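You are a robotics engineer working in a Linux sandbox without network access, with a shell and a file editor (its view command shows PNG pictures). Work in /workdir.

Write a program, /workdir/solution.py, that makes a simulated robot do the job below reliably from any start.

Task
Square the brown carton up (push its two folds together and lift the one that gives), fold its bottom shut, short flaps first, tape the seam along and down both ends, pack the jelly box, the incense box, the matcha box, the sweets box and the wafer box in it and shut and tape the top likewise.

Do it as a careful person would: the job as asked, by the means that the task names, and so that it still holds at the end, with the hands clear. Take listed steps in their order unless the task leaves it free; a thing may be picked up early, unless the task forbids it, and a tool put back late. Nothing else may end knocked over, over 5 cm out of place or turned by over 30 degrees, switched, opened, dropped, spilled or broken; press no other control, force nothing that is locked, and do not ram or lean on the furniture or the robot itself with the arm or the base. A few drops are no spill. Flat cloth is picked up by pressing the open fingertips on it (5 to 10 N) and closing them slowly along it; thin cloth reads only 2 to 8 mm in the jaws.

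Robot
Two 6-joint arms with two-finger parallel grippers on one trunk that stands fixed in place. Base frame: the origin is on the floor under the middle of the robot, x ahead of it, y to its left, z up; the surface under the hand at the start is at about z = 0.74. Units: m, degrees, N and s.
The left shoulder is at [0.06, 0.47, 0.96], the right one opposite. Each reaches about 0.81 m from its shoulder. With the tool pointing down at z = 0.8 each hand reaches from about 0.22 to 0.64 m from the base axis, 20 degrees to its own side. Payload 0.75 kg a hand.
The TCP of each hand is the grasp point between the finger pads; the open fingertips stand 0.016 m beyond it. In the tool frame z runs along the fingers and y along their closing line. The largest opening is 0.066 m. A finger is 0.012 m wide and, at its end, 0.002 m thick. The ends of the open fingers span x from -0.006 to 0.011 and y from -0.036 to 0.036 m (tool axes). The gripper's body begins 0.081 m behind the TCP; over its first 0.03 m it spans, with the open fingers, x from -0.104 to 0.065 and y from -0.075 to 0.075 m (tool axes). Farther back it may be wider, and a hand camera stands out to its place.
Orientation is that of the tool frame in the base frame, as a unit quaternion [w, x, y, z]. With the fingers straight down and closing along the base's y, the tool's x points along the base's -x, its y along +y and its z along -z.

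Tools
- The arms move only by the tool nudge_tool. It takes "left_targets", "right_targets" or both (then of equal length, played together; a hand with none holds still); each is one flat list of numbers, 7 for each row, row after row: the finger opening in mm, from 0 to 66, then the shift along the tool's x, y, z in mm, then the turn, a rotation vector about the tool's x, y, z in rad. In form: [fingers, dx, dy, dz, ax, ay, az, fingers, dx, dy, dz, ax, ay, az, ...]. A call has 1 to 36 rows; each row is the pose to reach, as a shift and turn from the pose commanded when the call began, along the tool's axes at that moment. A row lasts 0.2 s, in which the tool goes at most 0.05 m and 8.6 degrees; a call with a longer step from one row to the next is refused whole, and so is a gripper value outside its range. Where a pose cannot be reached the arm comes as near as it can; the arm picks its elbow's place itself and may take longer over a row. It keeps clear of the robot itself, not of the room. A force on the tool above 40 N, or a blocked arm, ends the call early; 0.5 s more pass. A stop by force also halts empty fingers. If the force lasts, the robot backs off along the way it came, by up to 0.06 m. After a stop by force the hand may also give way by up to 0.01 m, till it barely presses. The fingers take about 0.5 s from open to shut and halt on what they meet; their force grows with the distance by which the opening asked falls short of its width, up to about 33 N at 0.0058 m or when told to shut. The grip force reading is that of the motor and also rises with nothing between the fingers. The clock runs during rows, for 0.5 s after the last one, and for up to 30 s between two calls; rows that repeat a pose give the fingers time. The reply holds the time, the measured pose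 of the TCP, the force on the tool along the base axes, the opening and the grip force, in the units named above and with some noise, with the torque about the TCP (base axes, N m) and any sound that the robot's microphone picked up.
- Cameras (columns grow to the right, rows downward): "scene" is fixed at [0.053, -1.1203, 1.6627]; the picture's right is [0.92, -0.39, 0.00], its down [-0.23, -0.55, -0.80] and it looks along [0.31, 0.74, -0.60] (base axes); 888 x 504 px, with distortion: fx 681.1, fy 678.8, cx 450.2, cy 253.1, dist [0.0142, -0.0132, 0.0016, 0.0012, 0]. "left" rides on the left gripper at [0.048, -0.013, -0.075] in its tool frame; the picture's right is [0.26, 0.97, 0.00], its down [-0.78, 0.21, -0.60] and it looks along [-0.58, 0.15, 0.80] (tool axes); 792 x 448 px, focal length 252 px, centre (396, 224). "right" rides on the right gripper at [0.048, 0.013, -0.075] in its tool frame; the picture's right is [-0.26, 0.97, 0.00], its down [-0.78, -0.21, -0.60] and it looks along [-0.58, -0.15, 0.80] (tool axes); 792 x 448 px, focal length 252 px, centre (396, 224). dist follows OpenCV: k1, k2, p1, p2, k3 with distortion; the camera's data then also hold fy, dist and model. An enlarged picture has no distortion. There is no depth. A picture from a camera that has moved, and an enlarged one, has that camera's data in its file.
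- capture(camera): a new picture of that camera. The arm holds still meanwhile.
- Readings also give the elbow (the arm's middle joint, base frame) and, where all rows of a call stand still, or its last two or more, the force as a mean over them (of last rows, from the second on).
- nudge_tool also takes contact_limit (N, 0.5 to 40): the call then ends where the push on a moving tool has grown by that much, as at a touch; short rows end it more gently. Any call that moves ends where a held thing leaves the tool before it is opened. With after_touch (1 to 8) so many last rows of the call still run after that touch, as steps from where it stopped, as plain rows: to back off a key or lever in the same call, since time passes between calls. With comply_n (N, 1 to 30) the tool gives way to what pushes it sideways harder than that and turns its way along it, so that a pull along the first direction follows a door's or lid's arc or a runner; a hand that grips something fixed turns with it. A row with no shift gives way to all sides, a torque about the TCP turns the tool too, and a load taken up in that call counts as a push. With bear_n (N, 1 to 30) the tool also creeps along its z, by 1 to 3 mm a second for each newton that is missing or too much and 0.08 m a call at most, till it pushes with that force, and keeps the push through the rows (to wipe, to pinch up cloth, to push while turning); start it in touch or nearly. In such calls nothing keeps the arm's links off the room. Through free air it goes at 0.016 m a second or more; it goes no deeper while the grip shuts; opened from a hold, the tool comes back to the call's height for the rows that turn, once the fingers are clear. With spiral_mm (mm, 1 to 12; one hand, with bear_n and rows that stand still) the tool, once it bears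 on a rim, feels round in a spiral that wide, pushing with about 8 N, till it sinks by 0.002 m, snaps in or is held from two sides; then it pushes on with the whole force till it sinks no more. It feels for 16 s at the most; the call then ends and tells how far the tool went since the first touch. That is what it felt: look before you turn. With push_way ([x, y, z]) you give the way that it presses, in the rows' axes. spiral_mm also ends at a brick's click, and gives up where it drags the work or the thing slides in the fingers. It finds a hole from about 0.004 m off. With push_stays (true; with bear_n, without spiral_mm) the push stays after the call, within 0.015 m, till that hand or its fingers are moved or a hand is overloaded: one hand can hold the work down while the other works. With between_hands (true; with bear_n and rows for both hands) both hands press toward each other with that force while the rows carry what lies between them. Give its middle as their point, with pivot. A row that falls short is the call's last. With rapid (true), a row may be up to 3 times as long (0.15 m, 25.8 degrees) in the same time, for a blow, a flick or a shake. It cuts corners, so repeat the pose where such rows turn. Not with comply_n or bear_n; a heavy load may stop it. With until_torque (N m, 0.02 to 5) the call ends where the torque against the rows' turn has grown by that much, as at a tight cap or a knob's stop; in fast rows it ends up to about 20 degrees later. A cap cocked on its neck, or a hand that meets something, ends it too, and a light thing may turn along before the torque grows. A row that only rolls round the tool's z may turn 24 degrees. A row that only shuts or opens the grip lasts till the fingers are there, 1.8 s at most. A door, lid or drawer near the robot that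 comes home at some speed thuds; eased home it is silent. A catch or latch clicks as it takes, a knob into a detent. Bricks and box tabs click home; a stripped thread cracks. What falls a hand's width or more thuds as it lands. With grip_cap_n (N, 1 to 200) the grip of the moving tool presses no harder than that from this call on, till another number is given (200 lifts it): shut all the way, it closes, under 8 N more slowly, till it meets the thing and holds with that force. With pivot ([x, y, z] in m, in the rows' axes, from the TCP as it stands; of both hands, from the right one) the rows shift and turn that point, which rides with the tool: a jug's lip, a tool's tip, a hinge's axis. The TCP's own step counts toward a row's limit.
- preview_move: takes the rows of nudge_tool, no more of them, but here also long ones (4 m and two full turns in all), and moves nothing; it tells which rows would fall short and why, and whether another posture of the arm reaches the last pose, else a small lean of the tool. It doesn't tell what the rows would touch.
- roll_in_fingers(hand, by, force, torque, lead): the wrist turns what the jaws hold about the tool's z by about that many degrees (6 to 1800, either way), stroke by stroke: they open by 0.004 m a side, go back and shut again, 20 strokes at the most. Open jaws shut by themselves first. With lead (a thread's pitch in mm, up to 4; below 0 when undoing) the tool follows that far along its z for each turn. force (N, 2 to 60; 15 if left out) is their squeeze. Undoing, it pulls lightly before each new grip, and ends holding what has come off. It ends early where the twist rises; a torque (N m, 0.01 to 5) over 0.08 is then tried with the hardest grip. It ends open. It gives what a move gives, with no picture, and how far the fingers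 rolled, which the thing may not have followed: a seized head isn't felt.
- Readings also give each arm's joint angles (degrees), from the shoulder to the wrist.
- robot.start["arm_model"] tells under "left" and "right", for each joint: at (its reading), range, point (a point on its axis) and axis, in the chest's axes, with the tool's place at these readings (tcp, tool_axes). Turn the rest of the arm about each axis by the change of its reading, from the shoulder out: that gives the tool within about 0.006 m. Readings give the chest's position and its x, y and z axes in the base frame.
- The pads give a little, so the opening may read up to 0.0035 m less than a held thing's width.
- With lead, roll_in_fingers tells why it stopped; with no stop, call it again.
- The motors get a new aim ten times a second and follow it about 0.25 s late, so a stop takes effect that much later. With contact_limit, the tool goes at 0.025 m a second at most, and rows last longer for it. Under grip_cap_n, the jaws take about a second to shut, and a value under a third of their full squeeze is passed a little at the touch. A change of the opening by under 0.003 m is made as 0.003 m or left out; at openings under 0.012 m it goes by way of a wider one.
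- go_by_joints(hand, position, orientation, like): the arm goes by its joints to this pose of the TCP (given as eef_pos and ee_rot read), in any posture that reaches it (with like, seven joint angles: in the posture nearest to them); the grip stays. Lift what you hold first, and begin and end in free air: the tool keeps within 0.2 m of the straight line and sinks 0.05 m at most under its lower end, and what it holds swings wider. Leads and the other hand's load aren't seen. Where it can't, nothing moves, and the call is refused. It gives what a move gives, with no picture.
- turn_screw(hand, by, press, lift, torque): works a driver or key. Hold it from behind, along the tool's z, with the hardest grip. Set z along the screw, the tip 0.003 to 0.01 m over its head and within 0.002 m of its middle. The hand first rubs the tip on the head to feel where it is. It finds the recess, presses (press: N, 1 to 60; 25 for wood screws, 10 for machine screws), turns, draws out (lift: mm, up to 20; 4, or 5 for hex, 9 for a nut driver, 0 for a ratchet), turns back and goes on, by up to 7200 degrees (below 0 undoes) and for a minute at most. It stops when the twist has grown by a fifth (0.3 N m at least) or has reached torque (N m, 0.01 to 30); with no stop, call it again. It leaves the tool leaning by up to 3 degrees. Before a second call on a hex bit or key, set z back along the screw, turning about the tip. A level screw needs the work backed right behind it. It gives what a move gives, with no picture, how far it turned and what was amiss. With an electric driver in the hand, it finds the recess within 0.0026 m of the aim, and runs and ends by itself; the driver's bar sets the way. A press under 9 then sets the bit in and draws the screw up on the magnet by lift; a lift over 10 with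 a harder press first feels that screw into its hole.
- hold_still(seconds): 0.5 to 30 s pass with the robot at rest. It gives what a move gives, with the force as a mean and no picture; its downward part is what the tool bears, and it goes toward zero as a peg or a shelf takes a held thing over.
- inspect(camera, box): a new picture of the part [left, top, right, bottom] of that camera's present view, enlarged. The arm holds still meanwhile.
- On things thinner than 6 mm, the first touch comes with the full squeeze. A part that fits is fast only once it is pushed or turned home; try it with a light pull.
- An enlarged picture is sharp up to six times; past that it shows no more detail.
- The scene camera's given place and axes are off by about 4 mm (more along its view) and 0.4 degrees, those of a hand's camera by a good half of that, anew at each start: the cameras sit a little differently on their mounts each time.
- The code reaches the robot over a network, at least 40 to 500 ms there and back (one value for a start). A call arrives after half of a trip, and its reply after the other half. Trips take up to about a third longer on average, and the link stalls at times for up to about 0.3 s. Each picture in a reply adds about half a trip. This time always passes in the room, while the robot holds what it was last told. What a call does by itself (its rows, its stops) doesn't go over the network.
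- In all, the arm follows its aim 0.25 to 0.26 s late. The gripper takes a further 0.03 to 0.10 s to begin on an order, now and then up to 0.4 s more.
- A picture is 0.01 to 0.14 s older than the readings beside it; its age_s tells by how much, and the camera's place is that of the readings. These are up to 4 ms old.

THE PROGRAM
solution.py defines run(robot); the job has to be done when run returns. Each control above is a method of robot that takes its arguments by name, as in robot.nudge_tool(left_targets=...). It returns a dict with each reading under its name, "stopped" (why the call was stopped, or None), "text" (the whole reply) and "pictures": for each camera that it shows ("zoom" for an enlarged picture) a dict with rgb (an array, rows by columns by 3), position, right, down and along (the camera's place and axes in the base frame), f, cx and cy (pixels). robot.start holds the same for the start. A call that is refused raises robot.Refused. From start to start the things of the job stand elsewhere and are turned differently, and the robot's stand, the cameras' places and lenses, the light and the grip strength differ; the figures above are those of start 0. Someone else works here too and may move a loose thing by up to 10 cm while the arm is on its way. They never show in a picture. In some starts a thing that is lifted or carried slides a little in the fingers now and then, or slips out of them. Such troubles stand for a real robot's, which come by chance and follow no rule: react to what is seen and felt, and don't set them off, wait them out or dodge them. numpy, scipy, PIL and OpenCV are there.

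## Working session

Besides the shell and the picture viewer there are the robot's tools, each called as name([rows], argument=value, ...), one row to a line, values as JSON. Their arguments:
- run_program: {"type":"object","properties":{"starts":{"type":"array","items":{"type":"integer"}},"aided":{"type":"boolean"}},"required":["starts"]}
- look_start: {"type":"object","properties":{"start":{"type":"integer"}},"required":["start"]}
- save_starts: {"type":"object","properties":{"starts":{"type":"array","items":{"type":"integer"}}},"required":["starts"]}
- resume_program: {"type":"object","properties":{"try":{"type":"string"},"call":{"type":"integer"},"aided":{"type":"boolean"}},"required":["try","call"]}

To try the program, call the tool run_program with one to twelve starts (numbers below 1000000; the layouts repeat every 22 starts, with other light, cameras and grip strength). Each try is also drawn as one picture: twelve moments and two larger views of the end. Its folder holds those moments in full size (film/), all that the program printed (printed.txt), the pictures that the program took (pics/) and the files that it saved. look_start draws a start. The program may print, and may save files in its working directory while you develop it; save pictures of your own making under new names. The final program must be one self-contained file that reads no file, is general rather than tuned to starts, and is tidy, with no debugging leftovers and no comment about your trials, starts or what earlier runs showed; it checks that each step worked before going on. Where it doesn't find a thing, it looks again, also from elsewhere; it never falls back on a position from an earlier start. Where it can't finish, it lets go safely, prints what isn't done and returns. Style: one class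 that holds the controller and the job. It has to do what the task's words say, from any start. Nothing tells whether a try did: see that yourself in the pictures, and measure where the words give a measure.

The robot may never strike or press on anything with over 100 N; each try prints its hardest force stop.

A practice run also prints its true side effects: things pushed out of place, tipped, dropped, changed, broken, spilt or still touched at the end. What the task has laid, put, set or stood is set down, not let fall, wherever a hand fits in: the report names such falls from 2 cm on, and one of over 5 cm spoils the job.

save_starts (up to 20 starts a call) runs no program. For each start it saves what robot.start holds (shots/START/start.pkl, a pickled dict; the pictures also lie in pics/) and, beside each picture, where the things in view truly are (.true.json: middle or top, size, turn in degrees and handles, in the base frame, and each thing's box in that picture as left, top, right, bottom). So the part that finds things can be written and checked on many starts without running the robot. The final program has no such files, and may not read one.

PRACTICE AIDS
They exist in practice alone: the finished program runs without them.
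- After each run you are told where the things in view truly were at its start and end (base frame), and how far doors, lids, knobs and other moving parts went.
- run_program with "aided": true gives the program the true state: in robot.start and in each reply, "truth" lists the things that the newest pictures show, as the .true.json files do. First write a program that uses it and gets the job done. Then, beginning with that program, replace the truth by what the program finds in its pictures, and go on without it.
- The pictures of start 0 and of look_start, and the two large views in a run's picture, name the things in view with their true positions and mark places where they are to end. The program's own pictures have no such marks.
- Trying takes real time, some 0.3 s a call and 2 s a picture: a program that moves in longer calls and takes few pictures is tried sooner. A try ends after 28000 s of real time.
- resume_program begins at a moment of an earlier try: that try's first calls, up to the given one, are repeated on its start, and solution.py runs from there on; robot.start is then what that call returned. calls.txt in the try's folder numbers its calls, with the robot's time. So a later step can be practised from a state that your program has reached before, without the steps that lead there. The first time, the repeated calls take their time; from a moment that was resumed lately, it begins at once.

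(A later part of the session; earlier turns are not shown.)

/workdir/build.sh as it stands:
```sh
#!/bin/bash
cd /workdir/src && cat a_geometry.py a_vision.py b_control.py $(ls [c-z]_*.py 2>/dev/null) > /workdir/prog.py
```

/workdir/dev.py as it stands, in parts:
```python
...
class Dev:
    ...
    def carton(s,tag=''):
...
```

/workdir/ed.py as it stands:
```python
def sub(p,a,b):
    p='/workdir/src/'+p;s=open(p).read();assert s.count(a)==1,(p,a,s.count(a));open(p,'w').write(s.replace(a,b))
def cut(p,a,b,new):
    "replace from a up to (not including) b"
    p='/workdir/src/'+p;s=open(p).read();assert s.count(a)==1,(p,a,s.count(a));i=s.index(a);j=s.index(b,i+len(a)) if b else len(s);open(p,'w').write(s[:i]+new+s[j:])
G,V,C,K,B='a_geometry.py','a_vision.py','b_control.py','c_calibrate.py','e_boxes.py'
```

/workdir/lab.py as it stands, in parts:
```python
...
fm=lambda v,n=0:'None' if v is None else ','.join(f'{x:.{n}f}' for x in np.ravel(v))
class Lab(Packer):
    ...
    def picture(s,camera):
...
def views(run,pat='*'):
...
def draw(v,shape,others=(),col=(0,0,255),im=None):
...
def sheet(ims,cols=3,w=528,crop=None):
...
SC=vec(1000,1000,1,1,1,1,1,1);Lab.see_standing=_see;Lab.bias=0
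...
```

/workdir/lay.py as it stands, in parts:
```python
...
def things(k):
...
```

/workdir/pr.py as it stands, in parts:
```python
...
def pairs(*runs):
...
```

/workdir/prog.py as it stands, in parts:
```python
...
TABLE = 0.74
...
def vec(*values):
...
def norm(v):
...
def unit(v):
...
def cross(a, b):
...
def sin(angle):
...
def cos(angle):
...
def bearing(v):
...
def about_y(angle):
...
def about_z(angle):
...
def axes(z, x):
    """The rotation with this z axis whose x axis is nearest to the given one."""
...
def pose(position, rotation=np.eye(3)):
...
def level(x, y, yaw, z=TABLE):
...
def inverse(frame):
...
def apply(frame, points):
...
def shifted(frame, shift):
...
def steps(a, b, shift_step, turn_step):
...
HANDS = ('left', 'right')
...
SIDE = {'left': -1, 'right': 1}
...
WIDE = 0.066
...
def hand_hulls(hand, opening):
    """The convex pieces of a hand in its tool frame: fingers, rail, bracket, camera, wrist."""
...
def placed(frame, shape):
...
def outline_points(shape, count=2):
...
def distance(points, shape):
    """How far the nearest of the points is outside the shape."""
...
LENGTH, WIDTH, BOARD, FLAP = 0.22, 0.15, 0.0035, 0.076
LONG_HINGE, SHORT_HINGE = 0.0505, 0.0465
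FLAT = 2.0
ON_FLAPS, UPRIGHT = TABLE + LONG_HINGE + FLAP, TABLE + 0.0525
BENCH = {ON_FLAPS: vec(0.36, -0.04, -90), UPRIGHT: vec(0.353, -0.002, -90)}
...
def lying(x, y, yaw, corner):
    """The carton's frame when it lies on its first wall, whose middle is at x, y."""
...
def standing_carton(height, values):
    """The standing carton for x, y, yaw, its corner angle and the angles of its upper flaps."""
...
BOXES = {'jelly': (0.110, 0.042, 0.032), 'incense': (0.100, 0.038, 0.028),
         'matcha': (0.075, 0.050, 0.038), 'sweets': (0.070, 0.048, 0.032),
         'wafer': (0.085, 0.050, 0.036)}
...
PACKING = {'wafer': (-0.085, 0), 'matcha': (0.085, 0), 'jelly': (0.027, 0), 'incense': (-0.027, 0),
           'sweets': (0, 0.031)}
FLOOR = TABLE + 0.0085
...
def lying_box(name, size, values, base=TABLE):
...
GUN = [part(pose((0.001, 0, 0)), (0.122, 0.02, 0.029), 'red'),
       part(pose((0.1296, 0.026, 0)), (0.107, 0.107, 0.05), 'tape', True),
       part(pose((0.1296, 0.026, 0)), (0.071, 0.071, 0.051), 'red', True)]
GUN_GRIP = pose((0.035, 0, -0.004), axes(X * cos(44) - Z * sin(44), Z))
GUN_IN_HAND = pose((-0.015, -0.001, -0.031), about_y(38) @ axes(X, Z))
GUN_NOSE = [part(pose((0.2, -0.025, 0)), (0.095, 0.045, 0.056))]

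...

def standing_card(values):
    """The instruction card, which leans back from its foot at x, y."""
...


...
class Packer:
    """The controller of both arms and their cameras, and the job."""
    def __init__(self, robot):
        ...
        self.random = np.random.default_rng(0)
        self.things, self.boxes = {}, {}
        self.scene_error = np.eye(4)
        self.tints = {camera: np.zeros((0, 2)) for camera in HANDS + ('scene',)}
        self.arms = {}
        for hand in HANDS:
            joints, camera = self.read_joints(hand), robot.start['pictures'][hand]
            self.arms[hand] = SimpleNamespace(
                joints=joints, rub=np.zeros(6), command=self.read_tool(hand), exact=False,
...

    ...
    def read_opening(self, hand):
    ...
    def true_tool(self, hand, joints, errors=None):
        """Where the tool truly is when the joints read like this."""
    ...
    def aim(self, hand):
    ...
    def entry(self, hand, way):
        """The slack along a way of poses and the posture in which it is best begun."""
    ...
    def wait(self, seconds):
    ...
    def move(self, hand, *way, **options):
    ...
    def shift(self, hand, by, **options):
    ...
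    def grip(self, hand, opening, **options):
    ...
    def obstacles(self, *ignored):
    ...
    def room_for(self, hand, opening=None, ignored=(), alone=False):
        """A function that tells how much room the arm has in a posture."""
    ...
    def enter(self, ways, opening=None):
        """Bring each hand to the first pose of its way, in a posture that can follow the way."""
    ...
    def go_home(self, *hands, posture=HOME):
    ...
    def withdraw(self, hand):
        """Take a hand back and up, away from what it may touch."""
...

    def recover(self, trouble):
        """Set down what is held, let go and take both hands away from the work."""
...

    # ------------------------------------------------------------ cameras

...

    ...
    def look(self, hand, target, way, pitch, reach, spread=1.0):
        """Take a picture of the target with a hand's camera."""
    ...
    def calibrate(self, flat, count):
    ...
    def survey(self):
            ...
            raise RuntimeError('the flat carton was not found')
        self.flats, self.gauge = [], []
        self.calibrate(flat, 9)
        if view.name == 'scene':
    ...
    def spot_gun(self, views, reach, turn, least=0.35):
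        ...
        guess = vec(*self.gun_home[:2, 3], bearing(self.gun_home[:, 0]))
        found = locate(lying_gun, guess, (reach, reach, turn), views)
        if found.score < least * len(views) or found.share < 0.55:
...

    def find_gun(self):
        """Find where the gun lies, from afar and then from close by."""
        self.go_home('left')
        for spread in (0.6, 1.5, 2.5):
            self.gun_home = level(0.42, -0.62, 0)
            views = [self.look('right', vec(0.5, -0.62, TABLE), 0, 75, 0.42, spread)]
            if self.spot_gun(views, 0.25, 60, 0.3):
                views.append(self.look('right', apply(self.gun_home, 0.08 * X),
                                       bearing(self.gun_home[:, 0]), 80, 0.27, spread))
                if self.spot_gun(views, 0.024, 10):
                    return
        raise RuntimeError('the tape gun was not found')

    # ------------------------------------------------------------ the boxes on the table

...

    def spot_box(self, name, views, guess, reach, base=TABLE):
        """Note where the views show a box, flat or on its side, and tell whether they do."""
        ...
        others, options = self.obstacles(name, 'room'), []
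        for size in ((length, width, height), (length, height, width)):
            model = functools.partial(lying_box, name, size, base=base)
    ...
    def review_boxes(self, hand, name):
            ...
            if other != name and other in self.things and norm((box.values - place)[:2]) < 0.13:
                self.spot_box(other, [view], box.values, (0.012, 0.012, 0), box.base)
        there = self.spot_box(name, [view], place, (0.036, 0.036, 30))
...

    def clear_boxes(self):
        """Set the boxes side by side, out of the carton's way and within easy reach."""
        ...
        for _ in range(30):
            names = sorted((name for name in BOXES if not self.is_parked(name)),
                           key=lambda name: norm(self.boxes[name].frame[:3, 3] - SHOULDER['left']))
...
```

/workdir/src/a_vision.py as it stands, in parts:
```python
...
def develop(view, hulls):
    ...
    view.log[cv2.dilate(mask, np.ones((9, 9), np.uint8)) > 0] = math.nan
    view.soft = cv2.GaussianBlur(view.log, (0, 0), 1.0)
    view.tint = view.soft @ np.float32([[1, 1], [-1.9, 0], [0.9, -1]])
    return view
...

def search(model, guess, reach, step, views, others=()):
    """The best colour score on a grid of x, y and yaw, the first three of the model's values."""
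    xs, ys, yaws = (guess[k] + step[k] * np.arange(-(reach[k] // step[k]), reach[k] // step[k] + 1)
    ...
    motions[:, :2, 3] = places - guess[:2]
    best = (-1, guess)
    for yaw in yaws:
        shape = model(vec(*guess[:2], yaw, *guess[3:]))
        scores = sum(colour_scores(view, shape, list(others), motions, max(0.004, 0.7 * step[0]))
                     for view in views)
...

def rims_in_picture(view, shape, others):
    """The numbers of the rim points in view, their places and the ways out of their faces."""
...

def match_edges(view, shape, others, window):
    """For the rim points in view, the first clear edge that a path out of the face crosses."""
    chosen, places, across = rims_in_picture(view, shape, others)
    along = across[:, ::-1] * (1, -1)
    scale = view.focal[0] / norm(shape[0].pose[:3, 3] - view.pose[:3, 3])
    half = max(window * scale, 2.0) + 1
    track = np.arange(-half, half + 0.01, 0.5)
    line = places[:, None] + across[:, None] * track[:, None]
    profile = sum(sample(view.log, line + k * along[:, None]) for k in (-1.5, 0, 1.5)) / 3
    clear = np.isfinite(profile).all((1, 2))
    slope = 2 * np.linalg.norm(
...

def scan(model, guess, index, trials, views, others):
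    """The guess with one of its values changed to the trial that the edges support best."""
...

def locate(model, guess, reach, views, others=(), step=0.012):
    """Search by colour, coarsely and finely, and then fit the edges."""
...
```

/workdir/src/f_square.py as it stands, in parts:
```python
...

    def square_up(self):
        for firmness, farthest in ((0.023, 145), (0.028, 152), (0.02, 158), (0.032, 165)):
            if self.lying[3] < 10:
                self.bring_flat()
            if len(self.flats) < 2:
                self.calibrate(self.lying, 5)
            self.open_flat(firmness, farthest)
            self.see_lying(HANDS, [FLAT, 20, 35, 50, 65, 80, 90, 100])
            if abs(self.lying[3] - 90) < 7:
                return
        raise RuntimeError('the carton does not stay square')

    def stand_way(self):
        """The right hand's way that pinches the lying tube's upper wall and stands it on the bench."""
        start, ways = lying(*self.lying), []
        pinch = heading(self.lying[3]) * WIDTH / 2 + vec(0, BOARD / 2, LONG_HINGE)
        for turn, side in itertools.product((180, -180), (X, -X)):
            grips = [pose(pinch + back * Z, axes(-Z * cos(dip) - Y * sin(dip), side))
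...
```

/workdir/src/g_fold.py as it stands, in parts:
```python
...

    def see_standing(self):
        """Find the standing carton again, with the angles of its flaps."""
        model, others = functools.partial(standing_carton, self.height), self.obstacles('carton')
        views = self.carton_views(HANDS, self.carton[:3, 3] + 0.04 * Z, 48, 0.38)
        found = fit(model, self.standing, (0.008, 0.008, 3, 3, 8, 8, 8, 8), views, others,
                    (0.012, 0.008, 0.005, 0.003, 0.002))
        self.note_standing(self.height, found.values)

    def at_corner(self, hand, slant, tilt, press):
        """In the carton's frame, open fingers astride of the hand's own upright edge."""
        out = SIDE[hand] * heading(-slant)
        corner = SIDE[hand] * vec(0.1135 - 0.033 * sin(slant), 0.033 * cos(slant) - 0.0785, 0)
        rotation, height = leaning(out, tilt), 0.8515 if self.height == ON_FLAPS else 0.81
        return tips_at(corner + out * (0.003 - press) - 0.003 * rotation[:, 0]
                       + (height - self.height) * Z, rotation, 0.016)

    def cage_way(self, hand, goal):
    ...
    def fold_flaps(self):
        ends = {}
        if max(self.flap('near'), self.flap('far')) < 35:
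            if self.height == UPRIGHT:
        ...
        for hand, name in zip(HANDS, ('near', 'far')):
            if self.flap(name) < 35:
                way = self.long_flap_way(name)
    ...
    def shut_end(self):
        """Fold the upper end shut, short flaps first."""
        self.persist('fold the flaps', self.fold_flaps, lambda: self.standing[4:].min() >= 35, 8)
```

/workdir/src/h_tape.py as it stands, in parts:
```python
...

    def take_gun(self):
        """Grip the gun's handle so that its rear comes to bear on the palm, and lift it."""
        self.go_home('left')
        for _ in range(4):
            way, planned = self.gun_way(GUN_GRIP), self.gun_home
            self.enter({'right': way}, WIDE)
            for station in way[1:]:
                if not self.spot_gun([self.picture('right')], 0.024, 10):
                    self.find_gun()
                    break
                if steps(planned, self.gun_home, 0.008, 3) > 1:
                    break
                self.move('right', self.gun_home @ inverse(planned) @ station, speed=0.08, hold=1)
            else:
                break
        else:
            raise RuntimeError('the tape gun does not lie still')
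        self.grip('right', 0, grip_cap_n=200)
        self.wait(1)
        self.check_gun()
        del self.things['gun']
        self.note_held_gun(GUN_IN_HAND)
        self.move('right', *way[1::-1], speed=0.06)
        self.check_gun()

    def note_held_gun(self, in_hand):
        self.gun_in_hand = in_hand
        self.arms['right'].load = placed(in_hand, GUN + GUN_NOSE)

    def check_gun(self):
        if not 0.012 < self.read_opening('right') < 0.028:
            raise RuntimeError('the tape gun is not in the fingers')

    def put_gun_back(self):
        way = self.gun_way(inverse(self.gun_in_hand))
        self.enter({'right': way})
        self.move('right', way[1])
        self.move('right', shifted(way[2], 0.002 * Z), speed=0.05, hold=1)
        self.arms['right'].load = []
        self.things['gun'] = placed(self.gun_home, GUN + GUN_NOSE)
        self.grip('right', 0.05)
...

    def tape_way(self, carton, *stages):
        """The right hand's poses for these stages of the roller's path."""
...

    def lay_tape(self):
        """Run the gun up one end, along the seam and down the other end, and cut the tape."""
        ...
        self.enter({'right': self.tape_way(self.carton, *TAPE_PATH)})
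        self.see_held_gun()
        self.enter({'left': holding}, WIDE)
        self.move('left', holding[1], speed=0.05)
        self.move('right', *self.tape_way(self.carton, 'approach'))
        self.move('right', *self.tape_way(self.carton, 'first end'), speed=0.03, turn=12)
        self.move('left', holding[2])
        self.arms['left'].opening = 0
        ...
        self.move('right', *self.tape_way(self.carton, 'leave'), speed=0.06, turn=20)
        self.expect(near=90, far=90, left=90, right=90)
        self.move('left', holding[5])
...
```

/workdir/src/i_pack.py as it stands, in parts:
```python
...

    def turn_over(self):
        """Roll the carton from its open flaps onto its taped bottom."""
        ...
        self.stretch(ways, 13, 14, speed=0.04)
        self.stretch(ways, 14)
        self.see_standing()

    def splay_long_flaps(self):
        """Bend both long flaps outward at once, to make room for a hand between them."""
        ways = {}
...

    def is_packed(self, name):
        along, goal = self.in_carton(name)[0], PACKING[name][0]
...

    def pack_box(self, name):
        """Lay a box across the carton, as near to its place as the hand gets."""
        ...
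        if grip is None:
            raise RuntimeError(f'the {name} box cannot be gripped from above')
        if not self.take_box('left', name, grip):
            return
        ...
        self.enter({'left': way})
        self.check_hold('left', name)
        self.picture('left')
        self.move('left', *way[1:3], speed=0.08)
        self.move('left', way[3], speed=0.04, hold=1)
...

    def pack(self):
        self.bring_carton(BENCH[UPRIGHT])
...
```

View /workdir/v/a.png

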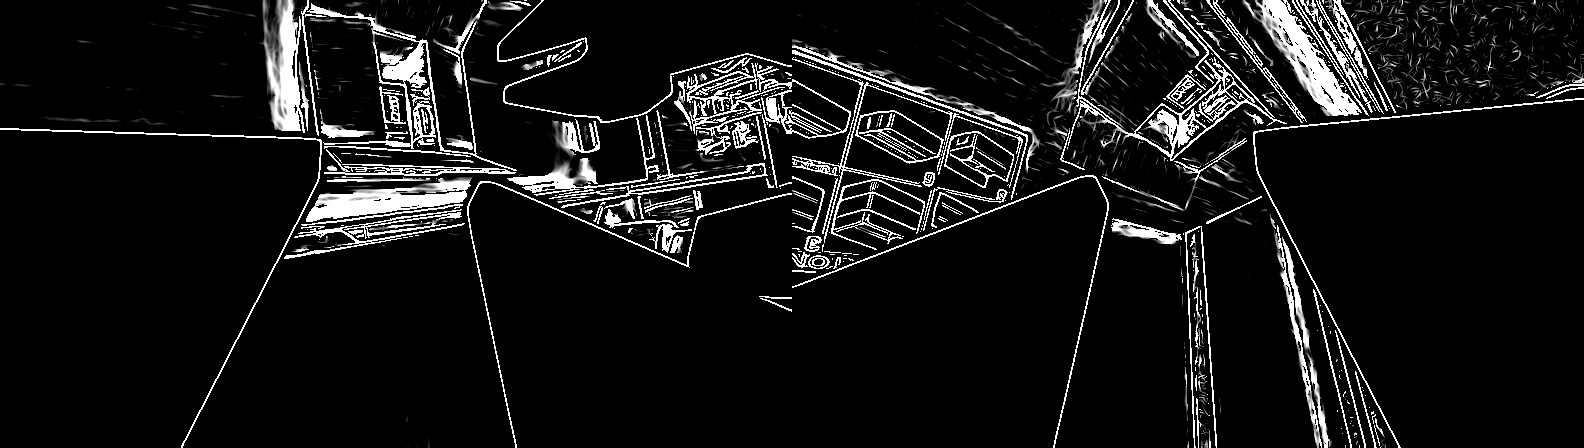

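```bash
cd /workdir && cat > /tmp/e.py <<'EOF'
import sys;sys.path.insert(0,'/workdir')
from ed import *
cut(V,"def rims_in_picture(view","    scale = view.focal[0]",'''def match_edges(view, shape, others, window):
    """For the rim points in view, the first clear edge that a path out of the face crosses."""
    chosen = seen_rims(view, shape, others)
    points, outs, normals = (rows[chosen] for rows in rims(shape))
    places = project(view, points)
    along = project(view, points + 1e-3 * np.cross(normals, outs)) - places
    along /= np.linalg.norm(along, axis=1, keepdims=True) + 1e-9
    across = along[:, ::-1] * (1, -1)
    across *= np.sign(((project(view, points + 1e-3 * outs) - places) * across).sum(1))[:, None]
''')
sub(V,"    view.soft = cv2.GaussianBlur(view.log, (0, 0), 1.0)\n    view.tint = view.soft @ np.float32","    view.tint = cv2.GaussianBlur(view.log, (0, 0), 1.0) @ np.float32")
sub(V,"def search(model, guess, reach, step, views, others=()):\n    \"\"\"The best colour score on",'''def trace_lines(view):
    """Add maps that tell for twelve directions where a line runs, loosely and closely."""
    x, y = np.meshgrid(*[np.arange(-7, 8, dtype=np.float32)] * 2)
    slopes = []
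    for angle in range(0, 180, 15):
        along, across = x * cos(angle) + y * sin(angle), y * cos(angle) - x * sin(angle)
        kernel = across * np.exp(-0.5 * ((along / 3) ** 2 + across ** 2))
        slopes.append(np.linalg.norm(cv2.filter2D(np.nan_to_num(view.log), -1, kernel), axis=2)
                      / (kernel * across).sum())
    blank = cv2.dilate(np.isnan(view.log[..., 0]).astype(np.uint8), np.ones((9, 9))) > 0
    blank[[0, -1]] = blank[:, [0, -1]] = True
    steepest, direction = np.max(slopes, axis=0), np.argmax(slopes, axis=0)
    ridge = cv2.morphologyEx(steepest, cv2.MORPH_TOPHAT, np.ones((7, 7), np.uint8))
    strength = np.clip((ridge - 0.8 * np.percentile(steepest[~blank], 30) - 0.004) / 0.018, 0, 1)
    strength *= steepest > 0.7 * cv2.dilate(steepest, np.ones((3, 3)))
    view.lines = [np.array([~blank * (cv2.dilate(strength * ((direction - k + 1) % 12 < 3),
                                                 np.ones((size, size))) - 0.35) for k in range(12)])
                  for size in (7, 3)]
    return view


def line_scores(view, shape, others, motions, margin):
    """For each motion of a shape of thin boards, how much of their outlines the picture shows."""
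    eye, rows = view.pose[:3, 3], []
    for p in shape:
        half = np.divide(p.size, 2)
        outline = np.array([(side * half * out + spot * along, along)
                            for along, out in ((X, Y), (Y, X)) for side in (1, -1)
                            for spot in np.arange(0.005 - half @ along, half @ along, 0.008)])
        outline = outline @ p.pose[:3, :3].T + (p.pose[:3, 3], 0 * X)
        rest = [other for other in shape + others if other is not p]
        rows.append(outline[~hidden(eye, outline[:, 0] + 0.008 * unit(eye - p.pose[:3, 3]), rest)])
    points, alongs = np.concatenate(rows).astype(np.float32).transpose(1, 0, 2)
    lines, scores = view.lines[margin < 0.005], []
    for some in np.array_split((inverse(view.pose) @ motions).astype(np.float32),
                               len(motions) // 1000 + 1):
        places, ahead = (pixels(view, ends @ some[:, :3, :3].transpose(0, 2, 1) + some[:, None, :3, 3])
                         for ends in (points, points + 0.002 * alongs))
        right, down = (ahead - places).transpose(2, 0, 1)
        column, row = np.clip(places, 0, np.subtract(lines.shape[:0:-1], 1)).astype(int).transpose(2, 0, 1)
        direction = np.round(np.degrees(np.arctan2(down, right)) / 15).astype(int) % 12
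        scores.append((lines[direction, row, column] * np.minimum(np.hypot(right, down), 1)).sum(1))
    return np.concatenate(scores)


def search(model, guess, reach, step, views, others=(), scoring=colour_scores):
    """The best score on''')
sub(V,"sum(colour_scores(view, shape, list(others)","sum(scoring(view, shape, list(others)")
sub(V,"    best = (-1, guess)","    best = (-math.inf, guess)")
cut(V,"def scan(model","def locate(model",'')
open('/workdir/src/'+V,'r+').write(open('/workdir/src/'+V).read().rstrip('\n')+'''


def match_standing(height, expected, reach, views, others):
    """The score and the values of the standing carton, which is within reach of the expected."""
    model, values = functools.partial(standing_carton, height), expected.copy()

    def score(shape, rest):
        return sum(line_scores(view, shape, rest, np.eye(4)[None], 0)[0] for view in views)

    for steps_ in ((0.008, 0.008, 4), (0.004, 0.004, 2)):
        values = search(model, values, reach, steps_, views, others, line_scores)[1]
        values = search(model, values, steps_, (0.002, 0.002, 1), views, others, line_scores)[1]
        values[3] = max(range(70, 111, 2), key=lambda corner: score(
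            model(np.r_[values[:3], corner, values[4:]]), others) - 0.5 * abs(corner - expected[3]))
        for k in range(4, 8):
            def support(angle):
                shape = model(np.r_[values[:k], angle, values[k + 1:]])
                return (score([shape.pop(k)], shape + others)
                        + 9 * math.exp(-((angle - expected[k]) / 12) ** 2))
            values[k] = max(range(-46, 97, 2), key=support)
        reach = (0.008, 0.008, 4)
    values = fit(model, values, (0.003, 0.003, 1.5, 2, 3, 3, 3, 3), views, others,
                 (0.004, 0.003, 0.002)).values
    return score(model(values), others), values
''')
EOF
python /tmp/e.py && ./build.sh && cat > t.py <<'EOF'
from pr import *
rng=np.random.default_rng(1)
for r,W,t,tag in pairs('072','075','076'):
    O=tag['others'];[trace_lines(v) for v in W];t0=time.time()
    s1,a=match_standing(tag['height'],tag['before'],(.024,.024,8),W,O);t1=time.time()
    g=t.copy();g[:3]+=rng.uniform(-1,1,3)*(.08,.08,25);g[4:]=(0,0,0,0) if t[4]>20 else (52,88,52,88) if t[5]>20 else (t[4],74,t[6],74)
    s2,b=match_standing(tag['height'],g,(.12,.12,40),W,O);t2=time.time()
    print(r,W[1].call,fm(t[3:]),f'{s1:.0f}',fm((a-t)*SC),f'| wrong {s2:.0f}',fm((b-t)*SC),f'{t1-t0:.1f}s {t2-t1:.1f}s')
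EOF
python t.py
```

```text
072 235 76,-1,0,0,0 485 -2,2,0,0,2,-2,-1,1 | wrong 485 -2,2,0,0,2,-2,-1,1 3.0s 5.0s
072 247 91,-1,0,0,0 519 -2,2,0,0,2,0,-1,0 | wrong 517 -2,2,0,0,2,0,-1,0 2.9s 4.8s
072 259 89,-1,78,0,77 387 -1,1,0,0,1,1,-1,1 | wrong 388 -1,1,0,0,1,1,-0,1 3.1s 4.8s
072 285 91,53,88,52,88 302 -2,3,0,1,-0,5,0,2 | wrong 210 -2,10,0,6,-0,-101,0,-96 3.0s 5.5s
072 301 87,52,89,51,89 263 -1,0,0,-0,1,3,1,-2 | wrong 267 -1,0,0,-0,1,3,1,-2 3.1s 5.1s
075 301 87,52,89,51,89 282 -2,2,0,1,1,1,-0,-1 | wrong 280 -2,2,0,1,1,0,-0,-1 3.3s 5.4s
075 340 87,88,90,88,90 167 -3,2,0,-0,-36,-8,-41,-15 | wrong 183 -3,2,0,-0,-36,-66,-41,-139 3.2s 5.2s
075 353 87,88,90,88,90 134 -1,3,0,1,-110,-107,-17,-97 | wrong 133 -1,3,0,1,-110,-91,-17,-97 3.3s 5.8s
075 373 92,1,0,-1,0 315 1,2,0,0,-4,1,-0,-6 | wrong 315 1,2,0,0,-4,1,-0,-6 3.2s 4.9s
075 387 92,1,0,-1,0 298 0,1,0,-0,-4,1,-0,0 | wrong 301 -0,1,0,-0,-4,1,-0,0 3.1s 5.2s
075 398 92,-34,0,-31,0 336 -2,2,-0,1,-3,-5,6,0 | wrong 317 -1,2,-0,1,-3,-6,6,-4 2.9s 5.1s
076 387 92,1,0,-1,0 354 -1,2,0,1,-2,1,-0,1 | wrong 354 -1,2,0,0,-2,1,-0,1 3.3s 4.9s
076 398 92,-32,0,-32,0 412 -1,1,-0,1,-2,-4,5,-3 | wrong 413 -1,1,-0,1,-2,-4,5,-3 3.0s 5.4s
076 535 92,-31,0,-33,0 298 -2,1,1,-1,-0,-3,4,-3 | wrong 300 -2,1,1,-2,-1,-3,4,-3 3.2s 4.8s
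076 547 92,-31,77,-32,77 316 -1,1,0,1,-2,1,4,1 | wrong 317 -1,1,0,1,-2,1,4,1 3.2s 4.4s
076 572 93,53,89,52,89 248 -3,1,-0,-1,0,1,0,-1 | wrong 226 -3,2,-0,0,0,-99,0,1 3.0s 4.8s
076 587 93,53,89,52,89 305 -2,0,0,-1,-1,1,-1,2 | wrong 305 -2,0,0,-1,-1,1,-1,2 2.9s 4.7s
```

```bash
cd /workdir && cat > t.py <<'EOF'
from pr import *
for r,W,t,tag in pairs('075','076'):
    if W[1].call not in(301,340,353,387,587): continue
    F=level(*t[:3],tag['height']);sh=standing_carton(tag['height'],t)
    for v in W:
        def w(P):
            P=apply(F,np.array(P,float)/1000);a=sample(v.tint,project(v,P))-v.table;a[hidden(v.pose[:3,3],P,sh)]=np.nan;return ' '.join('-' if np.isnan(x[1]) else f'{x[1]*10:.0f}' for x in a)
        print(W[1].call,v.name[0],'seam',w([(u,0,56) for u in range(-100,101,25)]),'| across',w([(0,y,56) for y in range(-40,41,10)]),'| -u',w([(-115,0,z) for z in range(40,-50,-10)]),'| +u',w([(115,0,z) for z in range(40,-50,-10)]))
s=Lab(None,'077:grip')
for v in views('077'):
    if v.call<601: continue
    T=v.pose@inverse(inverse(s.true_tool('right',v.joints))@v.pose)
    m=lambda x:placed(T@pose((x[0],x[3],x[1]),about_y(x[2])@axes(X,Z)),GUN[::-1])
    o=[]
    for g in((-.015,-.031,38,0),(-.022,-.036,42,0),(-.008,-.026,35,0)):
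        f=fit(m,g,(.004,.004,3,.0015),[v],windows=(.012,.008,.005,.003,.002));o.append(fm(f.values*(1000,1000,1,1000),1)+f' {f.tried} {f.share:.2f}')
    g=v.truth['red tape gun'];B=inverse(T);H=apply(B,vec(*g['handles'][0]));d=apply(B,vec(*g['centre']))-H
    print(v.call,fm(H*1000),f'{np.degrees(np.arctan2(d[0],d[2])):.1f}','|',' | '.join(o))
sheet([draw(v,m(f.values))],1,792)
EOF
python t.py
```

```text
301 l seam -0 3 3 5 5 2 3 3 1 | across - - - 3 5 6 - - - | -u 0 0 0 0 - - - - - | +u - - - - - - - - -
301 r seam - - - - - - - - - | across - - - - - - - - 2 | -u - - - - - - - - - | +u - - - - - - - - -
340 l seam - - - - - - - - - | across 0 0 7 8 - 7 7 0 0 | -u - - - - - - - - - | +u - - - - - - - - -
340 r seam - - - - - - - - - | across -0 -0 8 8 - 8 6 -0 -0 | -u - - - - - - - - - | +u - - - - - - - - -
353 l seam - - - - - - - - - | across 0 0 8 8 - 7 5 0 -0 | -u 6 5 4 4 4 3 3 4 3 | +u - - - - - - - - -
353 r seam - - - - - - - - - | across -0 0 8 8 - 7 5 -0 -0 | -u - - - - - - - - - | +u 3 3 3 3 2 1 1 1 1
387 l seam - -1 -1 -1 -1 -1 3 2 1 | across 6 5 1 -0 -1 -1 -1 -1 -1 | -u - - - - - - - - - | +u - - - - - - - - -
387 r seam -0 0 2 -1 -1 -1 -1 -1 - | across - - -0 -1 -1 -1 -1 -1 -1 | -u - - - - - - - - - | +u 2 2 4 5 4 4 4 2 1
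387 l seam - -1 -0 -0 -0 -1 3 2 2 | across 6 6 2 -0 -0 -1 -1 -1 -1 | -u - - - - - - - - - | +u - - - - - - - - -
387 r seam -0 -0 2 -1 -1 -1 -1 -1 - | across - - -0 -1 -1 -1 -1 -1 -1 | -u - - - - - - - - - | +u 1 2 4 5 4 4 4 3 1
587 l seam -0 1 2 5 3 4 2 2 1 | across - - - 1 3 -1 - - - | -u 0 1 1 1 1 1 1 0 0 | +u - - - - - - - - -
587 r seam - - - - - - - - - | across - - - - - - - 2 1 | -u -0 - - - - - - - - | +u - - - - - - - - -
601 -22,1,-29 43.8 | -21.4,-28.3,43.3,0.6 28 0.64 | -21.5,-28.2,43.3,0.5 28 0.64 | -5.4,-26.4,26.4,-1.3 35 0.31
603 -21,1,-30 42.7 | -19.9,-31.7,41.4,0.3 28 0.75 | -19.9,-31.7,41.4,0.3 28 0.79 | -4.3,-10.9,38.5,0.4 31 0.55
605 -18,0,-32 37.1 | -17.6,-33.2,37.0,0.2 26 0.81 | -17.6,-33.3,37.0,0.2 26 0.77 | -6.6,-17.6,36.9,0.1 29 0.52
607 -19,1,-32 37.9 | -13.0,-27.3,37.5,0.6 26 0.46 | -17.8,-33.1,37.0,0.6 26 0.77 | -7.0,-18.6,36.9,0.6 28 0.57
609 -18,1,-32 37.2 | -17.0,-33.0,37.1,0.7 28 0.75 | -17.0,-33.1,37.1,0.7 28 0.75 | -12.4,-27.1,37.7,0.7 28 0.57
611 -19,1,-31 37.8 | -18.1,-32.6,37.1,0.1 26 0.77 | -18.2,-32.8,37.1,0.1 26 0.69 | -6.2,-15.9,36.4,0.0 29 0.62
613 -18,1,-32 37.5 | -17.4,-33.4,37.1,0.5 26 0.73 | -17.4,-33.4,37.1,0.5 26 0.69 | -5.8,-17.5,36.6,0.5 28 0.57
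615 -18,1,-31 37.5 | -17.4,-33.1,37.1,0.9 25 0.76 | -30.7,-3.8,62.3,-1.0 39 0.38 | -6.6,-18.4,37.2,0.8 28 0.61
617 -18,2,-31 37.5 | -17.7,-32.7,37.0,0.9 25 0.80 | -17.7,-32.7,37.0,0.9 25 0.80 | -5.6,-16.1,36.2,0.9 28 0.50
```

View /workdir/v/a.png

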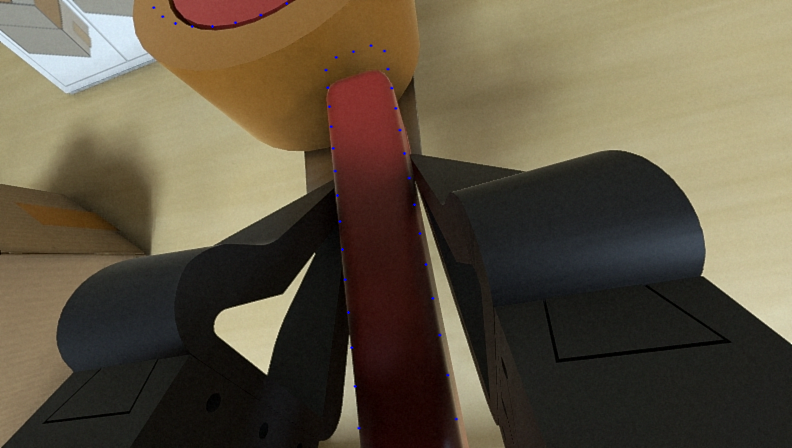

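```bash
cd /workdir && cat > /tmp/e.py <<'EOF'
import sys;sys.path.insert(0,'/workdir')
from ed import *
F,Gf,H,I='f_square.py','g_fold.py','h_tape.py','i_pack.py'
# vision
cut(V,"def match_standing(","",'''def tape_contrasts(views, carton, points):
    """For each view, how much warmer the carton is at these points than on both sides of them."""
    warmths = [[sample(view.tint, project(view, apply(carton, points + aside * Y)))[:, 1]
                for aside in (0, -0.05, 0.05)] for view in views]
    return np.array([middle - np.fmax(near, far) for middle, near, far in warmths])


def has_tape(views, carton):
    """Whether the views show tape all along the seam."""
    seam = np.array([(along, across, LONG_HINGE + 0.005) for along in np.linspace(-0.095, 0.095, 12)
                     for across in (-0.005, 0.005)])
    contrasts = tape_contrasts(views, carton, seam)
    seen = contrasts[np.isfinite(contrasts)]
    return len(seen) >= len(seam) and np.mean(seen > 0.3) > 0.85


def match_standing(height, expected, reach, views, others):
    """The score and the values of the standing carton, which is within reach of the expected."""
    model, values = functools.partial(standing_carton, height), expected.copy()

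    def score(shape, rest):
        return sum(line_scores(view, shape, rest, np.eye(4)[None], 0)[0] for view in views)

    def support(k, angle):
        shape = model(np.r_[values[:k], angle, values[k + 1:]])
        if k == 3:
            return score(shape, others) - 0.5 * abs(angle - expected[k])
        return score([shape.pop(k)], shape + others) + 9 * math.exp(-((angle - expected[k]) / 12) ** 2)

    for step in ((0.008, 0.008, 4), (0.004, 0.004, 2)):
        values = search(model, values, reach, step, views, others, line_scores)[1]
        values = search(model, values, step, (0.002, 0.002, 1), views, others, line_scores)[1]
        values[3] = max(range(70, 111, 2), key=functools.partial(support, 3))
        taped, reach = has_tape(views, level(*values[:3], height)), step
        for k in (4, 6, 5, 7):
            covered = taped or k % 2 and max(values[4], values[6]) >= FOLDED
            values[k] = 88 if covered else max(range(-46, 97, 2), key=functools.partial(support, k))
    values = fit(model, values, (0.003, 0.003, 1.5, 2) + (0.5 if taped else 3,) * 4, views, others,
                 (0.004, 0.003, 0.002)).values
    return score(model(values), others), values
''')
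sub(G,"FLAT = 2.0\n","FLAT, FOLDED = 2.0, 35.0\n")
sub(G,"GUN_IN_HAND = pose((-0.015, -0.001, -0.031), about_y(38) @ axes(X, Z))\n","GUN_IN_HAND = vec(-0.016, 0, -0.032, 37.5)\n")
sub(G,"def standing_card(",'''def held_gun(values):
    """The gun's frame in the tool's, for x, y, z and its pitch."""
    return pose(values[:3], about_y(values[3]) @ axes(X, Z))


def standing_card(''')
# control
sub(C,"        self.things, self.boxes = {}, {}\n",'''        self.things, self.boxes = {}, {}
        self.flats, self.gauge = [], []
        self.lying = self.standing = self.carton = self.height = None
        self.taped = False
        self.gun_home = self.gun_place = None
        self.gun_in_hand = held_gun(GUN_IN_HAND)
''')
sub(K,"        self.flats, self.gauge = [], []\n","")
cut(C,"    def recover(self","    # ------------------------------------------------------------ cameras",'''    def let_go(self, hand):
        """Set down what a hand holds, where it is, and open the fingers."""
        arm = self.arms[hand]
        if arm.load and self.read_opening(hand) > 0.01:
            lowest = outline_points(placed(self.aim(hand), arm.load))[:, 2].min()
            room = max(distance(self.aim(hand)[None, :3, 3] * (1, 1, 0) + TABLE * Z, self.obstacles()), 0)
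            with contextlib.suppress(RuntimeError):
                self.shift(hand, (room > 0) * min(TABLE - lowest, 0) * Z, speed=0.05)
        arm.load = []
        self.grip(hand, min(self.read_opening(hand) + 0.016, WIDE), grip_cap_n=200)

    def recover(self, trouble):
        """Let go of all but the tape gun, and take both hands away from the work."""
        print('Trouble:', trouble)
        for hand in HANDS:
            with contextlib.suppress(RuntimeError):
                if hand == 'left' or not self.has_gun():
                    self.let_go(hand)
        for hand in HANDS:
            with contextlib.suppress(RuntimeError):
                if self.room_for(hand)(self.arms[hand].joints) < 0.015:
                    self.withdraw(hand)

''')
# gun search
cut(K,"    def find_gun(self","",'''    def find_gun(self):
        """Find where the gun lies, from afar and then from close by."""
        self.go_home('left')
        self.things.pop('gun', None)
        for y, turn, spread in ((-0.62, 60, 0.6), (-0.4, 180, 1.0), (-0.7, 180, 1.5), (-0.5, 180, 2.5)):
            self.gun_home = level(0.42, y, 0)
            views = [self.look('right', vec(0.48, y, TABLE), 0, 75, 0.42, spread)]
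            if self.spot_gun(views, 0.25, turn, 0.3):
                views.append(self.look('right', apply(self.gun_home, 0.08 * X),
                                       bearing(self.gun_home[:, 0]), 80, 0.27, spread))
                if self.spot_gun(views, 0.024, 10):
                    return
        raise RuntimeError('the tape gun was not found')
''')
sub(K,"(reach, reach, turn), views)","(reach, reach, turn), views, self.obstacles('gun', 'room'))")
# standing
cut(Gf,"    def see_standing(self","    def at_corner(",'''    def see_standing(self):
        """Find the standing carton again, with the angles of its flaps and the tape on them."""
        others = self.obstacles('carton')
        for reach, distance_, spread in (((0.12, 0.12, 36), 0.44, 0.7), ((0.2, 0.2, 88), 0.5, 1.6)):
            views = self.carton_views(HANDS, self.carton[:3, 3] + 0.04 * Z, 48, distance_, spread)
            score, values = match_standing(self.height, self.standing, reach,
                                           list(map(trace_lines, views)), others)
            if score > 90:
                tops = [top for top in (self.height, ON_FLAPS) if has_tape(views, level(*values[:3], top))]
                self.taped = bool(tops)
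                if self.taped:
                    return self.note_standing(tops[0], np.r_[values[:4], [88] * 4])
                return self.note_standing(self.height, values)
        raise RuntimeError('the standing carton was not found')

''')
sub(Gf,"self.flap('far')) < 35:","self.flap('far')) < FOLDED:")
sub(Gf,"self.flap(name) < 35:","self.flap(name) < FOLDED:")
sub(Gf,"self.standing[4:].min() >= 35","self.standing[4:].min() >= FOLDED")
# square
cut(F,"    def square_up(self","    def stand_way(",'''    def square_up(self):
        for firmness, farthest in ((0.023, 145), (0.028, 152), (0.02, 158), (0.032, 165), (0.025, 150)):
            if abs(self.lying[3] - 90) < 9:
                return
            try:
                if self.lying[3] < 10:
                    self.bring_flat()
                    if len(self.flats) < 2:
                        self.calibrate(self.lying, 5)
                self.open_flat(firmness, farthest)
            except RuntimeError as trouble:
                self.recover(trouble)
            self.see_lying(HANDS, CORNERS)
        if abs(self.lying[3] - 90) >= 9:
            raise TimeoutError('the carton does not stay square')

''')
sub(G,"FLAT, FOLDED = 2.0, 35.0\n","FLAT, FOLDED = 2.0, 35.0\nCORNERS = (FLAT, 20, 35, 50, 65, 80, 90, 100)\n")
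s=open('src/'+F).read()+'''
    def set_up_carton(self):
        """Square the carton up and stand it up, from wherever it gets to."""
        for _ in range(4):
            self.square_up()
            before = self.lying
            try:
                self.stand_up()
                return self.see_standing()
            except RuntimeError as trouble:
                self.recover(trouble)
            try:
                self.note_lying(before)
                self.see_lying(HANDS, CORNERS)
            except RuntimeError:
                self.note_standing(ON_FLAPS, vec(0.39, -0.1, -90, 90, 0, 0, 0, 0))
                return self.see_standing()
        raise TimeoutError('the carton could not be stood up')
'''
open('src/'+F,'w').write(s)
# tape
cut(H,"    def take_gun(self","    def tape_way(",'''    def take_gun(self):
        """Grip the gun's handle so that its rear comes to bear on the palm, and lift it."""
        self.go_home('left')
        if 'gun' not in self.things:
            self.find_gun()
        way, planned = self.gun_way(GUN_GRIP), self.gun_home
        self.enter({'right': way}, WIDE)
        for station in way[1:]:
            if not self.spot_gun([self.picture('right')], 0.024, 10):
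                del self.things['gun']
            if 'gun' not in self.things or steps(planned, self.gun_home, 0.008, 3) > 1:
                raise RuntimeError('the tape gun is not where it was')
            self.move('right', self.gun_home @ inverse(planned) @ station, speed=0.08, hold=1)
        self.grip('right', 0, grip_cap_n=200)
        self.wait(1)
        del self.things['gun']
        self.note_held_gun(GUN_IN_HAND)
        self.check_gun()
        if self.gun_place is None:
            self.gun_place = self.gun_home
        self.move('right', *way[1::-1], speed=0.06)
        self.see_held_gun()

    def note_held_gun(self, values):
        self.gun_in_hand = held_gun(values)
        self.arms['right'].load = placed(self.gun_in_hand, GUN + GUN_NOSE)

    def has_gun(self):
        return len(self.arms['right'].load) > 1 and 0.012 < self.read_opening('right') < 0.028

    def check_gun(self):
        if not self.has_gun():
            raise RuntimeError('the tape gun is not in the fingers')

    def see_held_gun(self):
        """Measure how the gun sits in the fingers."""
        self.check_gun()
        view, tool = self.picture('right'), self.tool('right')
        fits = [fit(lambda values: placed(tool @ held_gun(values), GUN[::-1]),
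                    GUN_IN_HAND + np.r_[slide * held_gun(GUN_IN_HAND)[:3, 0], pitch],
                    (0.004, 0.0015, 0.004, 3), [view], windows=(0.008, 0.005, 0.003, 0.002))
                for slide in (0, -0.006, 0.006, -0.012, 0.012) for pitch in (0, 4, -4)]
        best = max(fits, key=lambda found: found.share - 0.004 * norm(
            (found.values - GUN_IN_HAND) * (1000, 1000, 1000, 1)))
        if best.share > 0.6:
            self.note_held_gun(best.values * (1, 0, 1, 1))

    def put_gun_back(self):
        self.gun_home = self.gun_place
        way = self.gun_way(inverse(self.gun_in_hand))
        self.enter({'right': way})
        self.move('right', way[1])
        self.check_gun()
        self.move('right', shifted(way[2], 0.002 * Z), speed=0.05, hold=1)
        self.arms['right'].load, self.gun_place = [], None
        self.things['gun'] = placed(self.gun_home, GUN + GUN_NOSE)
        self.grip('right', 0.05)
        self.move('right', *way[1::-1])

    def stow_gun(self):
        """Put the gun back where it lay, picking it up again if it has slipped."""
        for _ in range(5):
            if self.gun_place is None:
                return
            try:
                if not self.has_gun():
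                    self.take_gun()
                self.put_gun_back()
            except RuntimeError as trouble:
                self.recover(trouble)
        if self.gun_place is not None:
            raise TimeoutError('the tape gun could not be put back')

''')
sub(H,"    def lay_tape(self):","    def run_gun(self):")
sub(H,'''        self.see_held_gun()
        self.enter({'left': holding}, WIDE)
        self.move('left', holding[1], speed=0.05)
        self.move('right', *self.tape_way(self.carton, 'approach'))
''','''        self.enter({'left': holding}, WIDE)
        self.move('left', holding[1], speed=0.05)
        self.see_held_gun()
        self.move('right', *self.tape_way(self.carton, 'approach'))
''')
cut(H,"        self.expect(near=90, far=90, left=90, right=90)","",'''        self.expect(near=88, far=88, left=88, right=88)
        self.move('left', holding[5])
        self.see_held_gun()

    def lay_tape(self):
        self.shut_end()
        self.gun_in_hand = held_gun(GUN_IN_HAND)
        self.bring_carton(self.taping_place())
        try:
            self.run_gun()
        except RuntimeError as trouble:
            self.recover(trouble)
        self.stow_gun()

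    def tail_length(self, hand):
        """How far the tape runs down the end that faces this hand."""
        out = SIDE[hand] * self.carton[:3, 0]
        view = self.look(hand, self.carton[:3, 3] + out * LENGTH / 2,
                         bearing(-out) - 30 * (hand == 'right'), 38, 0.3, 0.6)
        depths = np.arange(0.016, 0.08, 0.004)
        contrasts = np.fmax.reduce([tape_contrasts([view], self.carton, np.array(
            [(SIDE[hand] * 0.114, across, LONG_HINGE + BOARD - depth) for depth in depths]))[0]
            for across in (-0.012, 0, 0.012)])
        return 0.014 + 0.004 * np.sum(contrasts > 0.15)

    def tape_end(self):
        """Tape the upper end, and once more if the tape does not run down both ends."""
        for _ in range(2):
            self.taped = False
            self.persist('tape the seam', self.lay_tape, lambda: self.taped, 5)
            if min(map(self.tail_length, HANDS)) > 0.03:
                return
        print('The tape may not reach far enough down one end.')
''')
# pack
sub(I,"    def turn_over(self):","    def roll_carton(self):")
sub(I,"        self.stretch(ways, 14)\n        self.see_standing()\n",'''        self.stretch(ways, 14)

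    def turn_over(self):
        self.persist('turn the carton over', self.roll_carton, lambda: self.height == UPRIGHT)
''')
cut(I,"    def is_packed(self","    def pack_box(",'''    def is_inside(self, name):
        return name in self.things and self.boxes[name].base > TABLE

    def is_packed(self, name):
        miss = self.in_carton(name)[0] - PACKING[name][0]
        return self.is_inside(name) and abs(miss) < (0.007 if abs(PACKING[name][0]) > 0.05 else 0.012)

    def see_packed(self):
        """Look into the carton from above, and find the boxes in it and those that got lost."""
        hover = self.over_floor(0, 0.212) @ pose((0, 0, 0), about_z(-12))
        self.enter({'left': [hover, self.over_floor(0, 0.02)]}, WIDE)
        views = [trace_lines(self.picture('left'))]
        found = search(functools.partial(standing_carton, UPRIGHT), self.standing, (0.1, 0.1, 12),
                       (0.008, 0.008, 4), views, self.obstacles('carton'), line_scores)[1]
        if not self.is_at(found[:3], 0.012):
            raise RuntimeError('the carton has moved')
        for name, box in list(self.boxes.items()):
            if self.is_inside(name):
                self.spot_box(name, views, box.values, (0.036, 0.06, 30), box.base, [box.size])
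            elif name not in self.things:
                any(self.spot_box(name, views, self.standing[:3], (0.06, 0.1, 90), FLOOR + lift)
                    for lift in (0, 0.033))
        lost = [name for name in BOXES if name not in self.things]
        if lost:
            self.find_boxes(*lost)

''')
sub(I,'''            raise RuntimeError(f'the {name} box cannot be gripped from above')
''','''            self.park_boxes([other for other in BOXES if not self.is_inside(other)])
            return
''')
sub(I,"        self.check_hold('left', name)\n        self.picture('left')\n","        self.check_hold('left', name)\n        self.picture('left')\n")
cut(I,"    def pack(self","",'''    def open_top(self):
        self.bring_carton(BENCH[UPRIGHT])
        self.persist('splay the long flaps', self.splay_long_flaps,
                     lambda: max(self.flap('near'), self.flap('far')) < -20)

    def pack(self):
        """Pack the boxes, four side by side and one on top, clear of the flaps' way."""
        self.open_top()
        steps_taken, lost = collections.Counter(), False
        for _ in range(30):
            try:
                if lost:
                    self.see_standing()
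                    self.open_top()
                    self.see_packed()
                lost = False
                name = next((name for name in PACKING if not self.is_packed(name)
                             and not (self.is_inside(name) and steps_taken[name] >= 3)), None)
                if name is None:
                    break
                if self.is_inside(name):
                    steps_taken[name] += 1
                    self.push_box(name)
                else:
                    self.pack_box(name)
                self.see_packed()
            except RuntimeError as trouble:
                self.recover(trouble)
                lost = True
        else:
            raise TimeoutError('not all of the boxes are in the carton')
        for name in BOXES:
            del self.things[name]
''')
sub(B,"guess, reach, base=TABLE):","guess, reach, base=TABLE, sizes=None):")
sub(B,"        for size in ((length, width, height), (length, height, width)):","        for size in sizes or ((length, width, height), (length, height, width)):")
sub(B,"box.values, (0.012, 0.012, 0), box.base)","box.values, (0.012, 0.012, 0), box.base, [box.size])")
sub(B,"    def clear_boxes(self):","    def park_boxes(self, chosen=BOXES):")
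sub(B,"names = sorted((name for name in BOXES if","names = sorted((name for name in chosen if")
open('src/z_job.py','w').write('''
    # ------------------------------------------------------------ the job

    def stages(self):
        return [('finding the things', self.survey),
                ('setting the boxes aside', self.park_boxes),
                ('squaring the carton up', self.set_up_carton),
                ('folding the bottom shut', self.shut_end),
                ('taping the bottom', self.tape_end),
                ('turning the carton over', self.turn_over),
                ('packing the boxes', self.pack),
                ('folding the top shut', self.shut_end),
                ('taping the top', self.tape_end)]

    def clear_away(self):
        """Put the gun back, and take the empty hands away from the table."""
        with contextlib.suppress(RuntimeError, TimeoutError):
            self.stow_gun()
        for hand in HANDS:
            with contextlib.suppress(RuntimeError):
                if self.arms[hand].load:
                    self.let_go(hand)
                self.go_home(hand)

    def work(self):
        """Go through the stages, each at most three times, and tell what is left undone."""
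        stages, failures = self.stages(), 0
        while stages and failures < 3:
            try:
                stages[0][1]()
                stages, failures = stages[1:], 0
            except RuntimeError as trouble:
                self.recover(trouble)
                failures += 1
            except TimeoutError as trouble:
                self.recover(trouble)
                break
        self.clear_away()
        if stages:
            print('Not done:', ', '.join(title for title, _ in stages))
        else:
            print('The carton is packed and taped.')


def run(robot):
    Packer(robot).work()
''')
EOF
python /tmp/e.py && ./build.sh && cat > t.py <<'EOF'
from lab import *
s=Lab(None,'076:packed');s.robot=None
import copy
v=copy.copy(views('076','0531*')[0]);mount=inverse(s.true_tool('left',v.joints))@v.pose
T0=s.true_tool('left',v.joints);hulls=[apply(T0,h) for h in hand_hulls('left',WIDE)[:6]]
for u,dv,yaw,h in ((-.02,0,0,.212),(0,0,0,.212),(0,0,-12,.212),(0,0,12,.212),(0,.015,12,.212),(0,.015,-12,.212),(0,-.015,12,.212),(0,-.015,-12,.212),(-.01,0,15,.212),(-.01,0,-15,.212),(0,0,15,.19)):
    T=shifted(s.over_floor(u,h),dv*s.carton[:3,1])@pose((0,0,0),about_z(yaw));v.pose=T@mount;o=[]
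    for n in('wafer','matcha','jelly','incense'):
        b=s.boxes[n];sh=lying_box(n,b.size,b.values,b.base);m=match_edges(v,sh,s.things['carton'],.002);o.append(m.tried)
    print(u,dv,yaw,h,o,s.entry('left',[T,s.over_floor(0,.02)])[0])
EOF
python t.py
```

```text
-0.02 0 0 0.212 [np.int64(36), np.int64(64), np.int64(40), np.int64(38)] 17.35027869241045
0 0 0 0.212 [np.int64(72), np.int64(34), np.int64(42), np.int64(38)] 9.80492795066781
0 0 -12 0.212 [np.int64(72), np.int64(27), np.int64(41), np.int64(38)] 9.80492795066781
0 0 12 0.212 [np.int64(64), np.int64(42), np.int64(42), np.int64(38)] 9.80492795066781
0 0.015 12 0.212 [np.int64(72), np.int64(47), np.int64(35), np.int64(38)] 0.5320484799116052
0 0.015 -12 0.212 [np.int64(72), np.int64(22), np.int64(34), np.int64(38)] 0.5320484799116052
0 -0.015 12 0.212 [np.int64(56), np.int64(40), np.int64(42), np.int64(38)] 16.13835116086608
0 -0.015 -12 0.212 [np.int64(72), np.int64(34), np.int64(42), np.int64(38)] 16.13835116086608
-0.01 0 15 0.212 [np.int64(36), np.int64(56), np.int64(42), np.int64(38)] 16.19204875913651
-0.01 0 -15 0.212 [np.int64(72), np.int64(24), np.int64(39), np.int64(38)] 16.19204875913651
0 0 15 0.19 [np.int64(71), np.int64(56), np.int64(42), np.int64(38)] 16.044414731294218
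```

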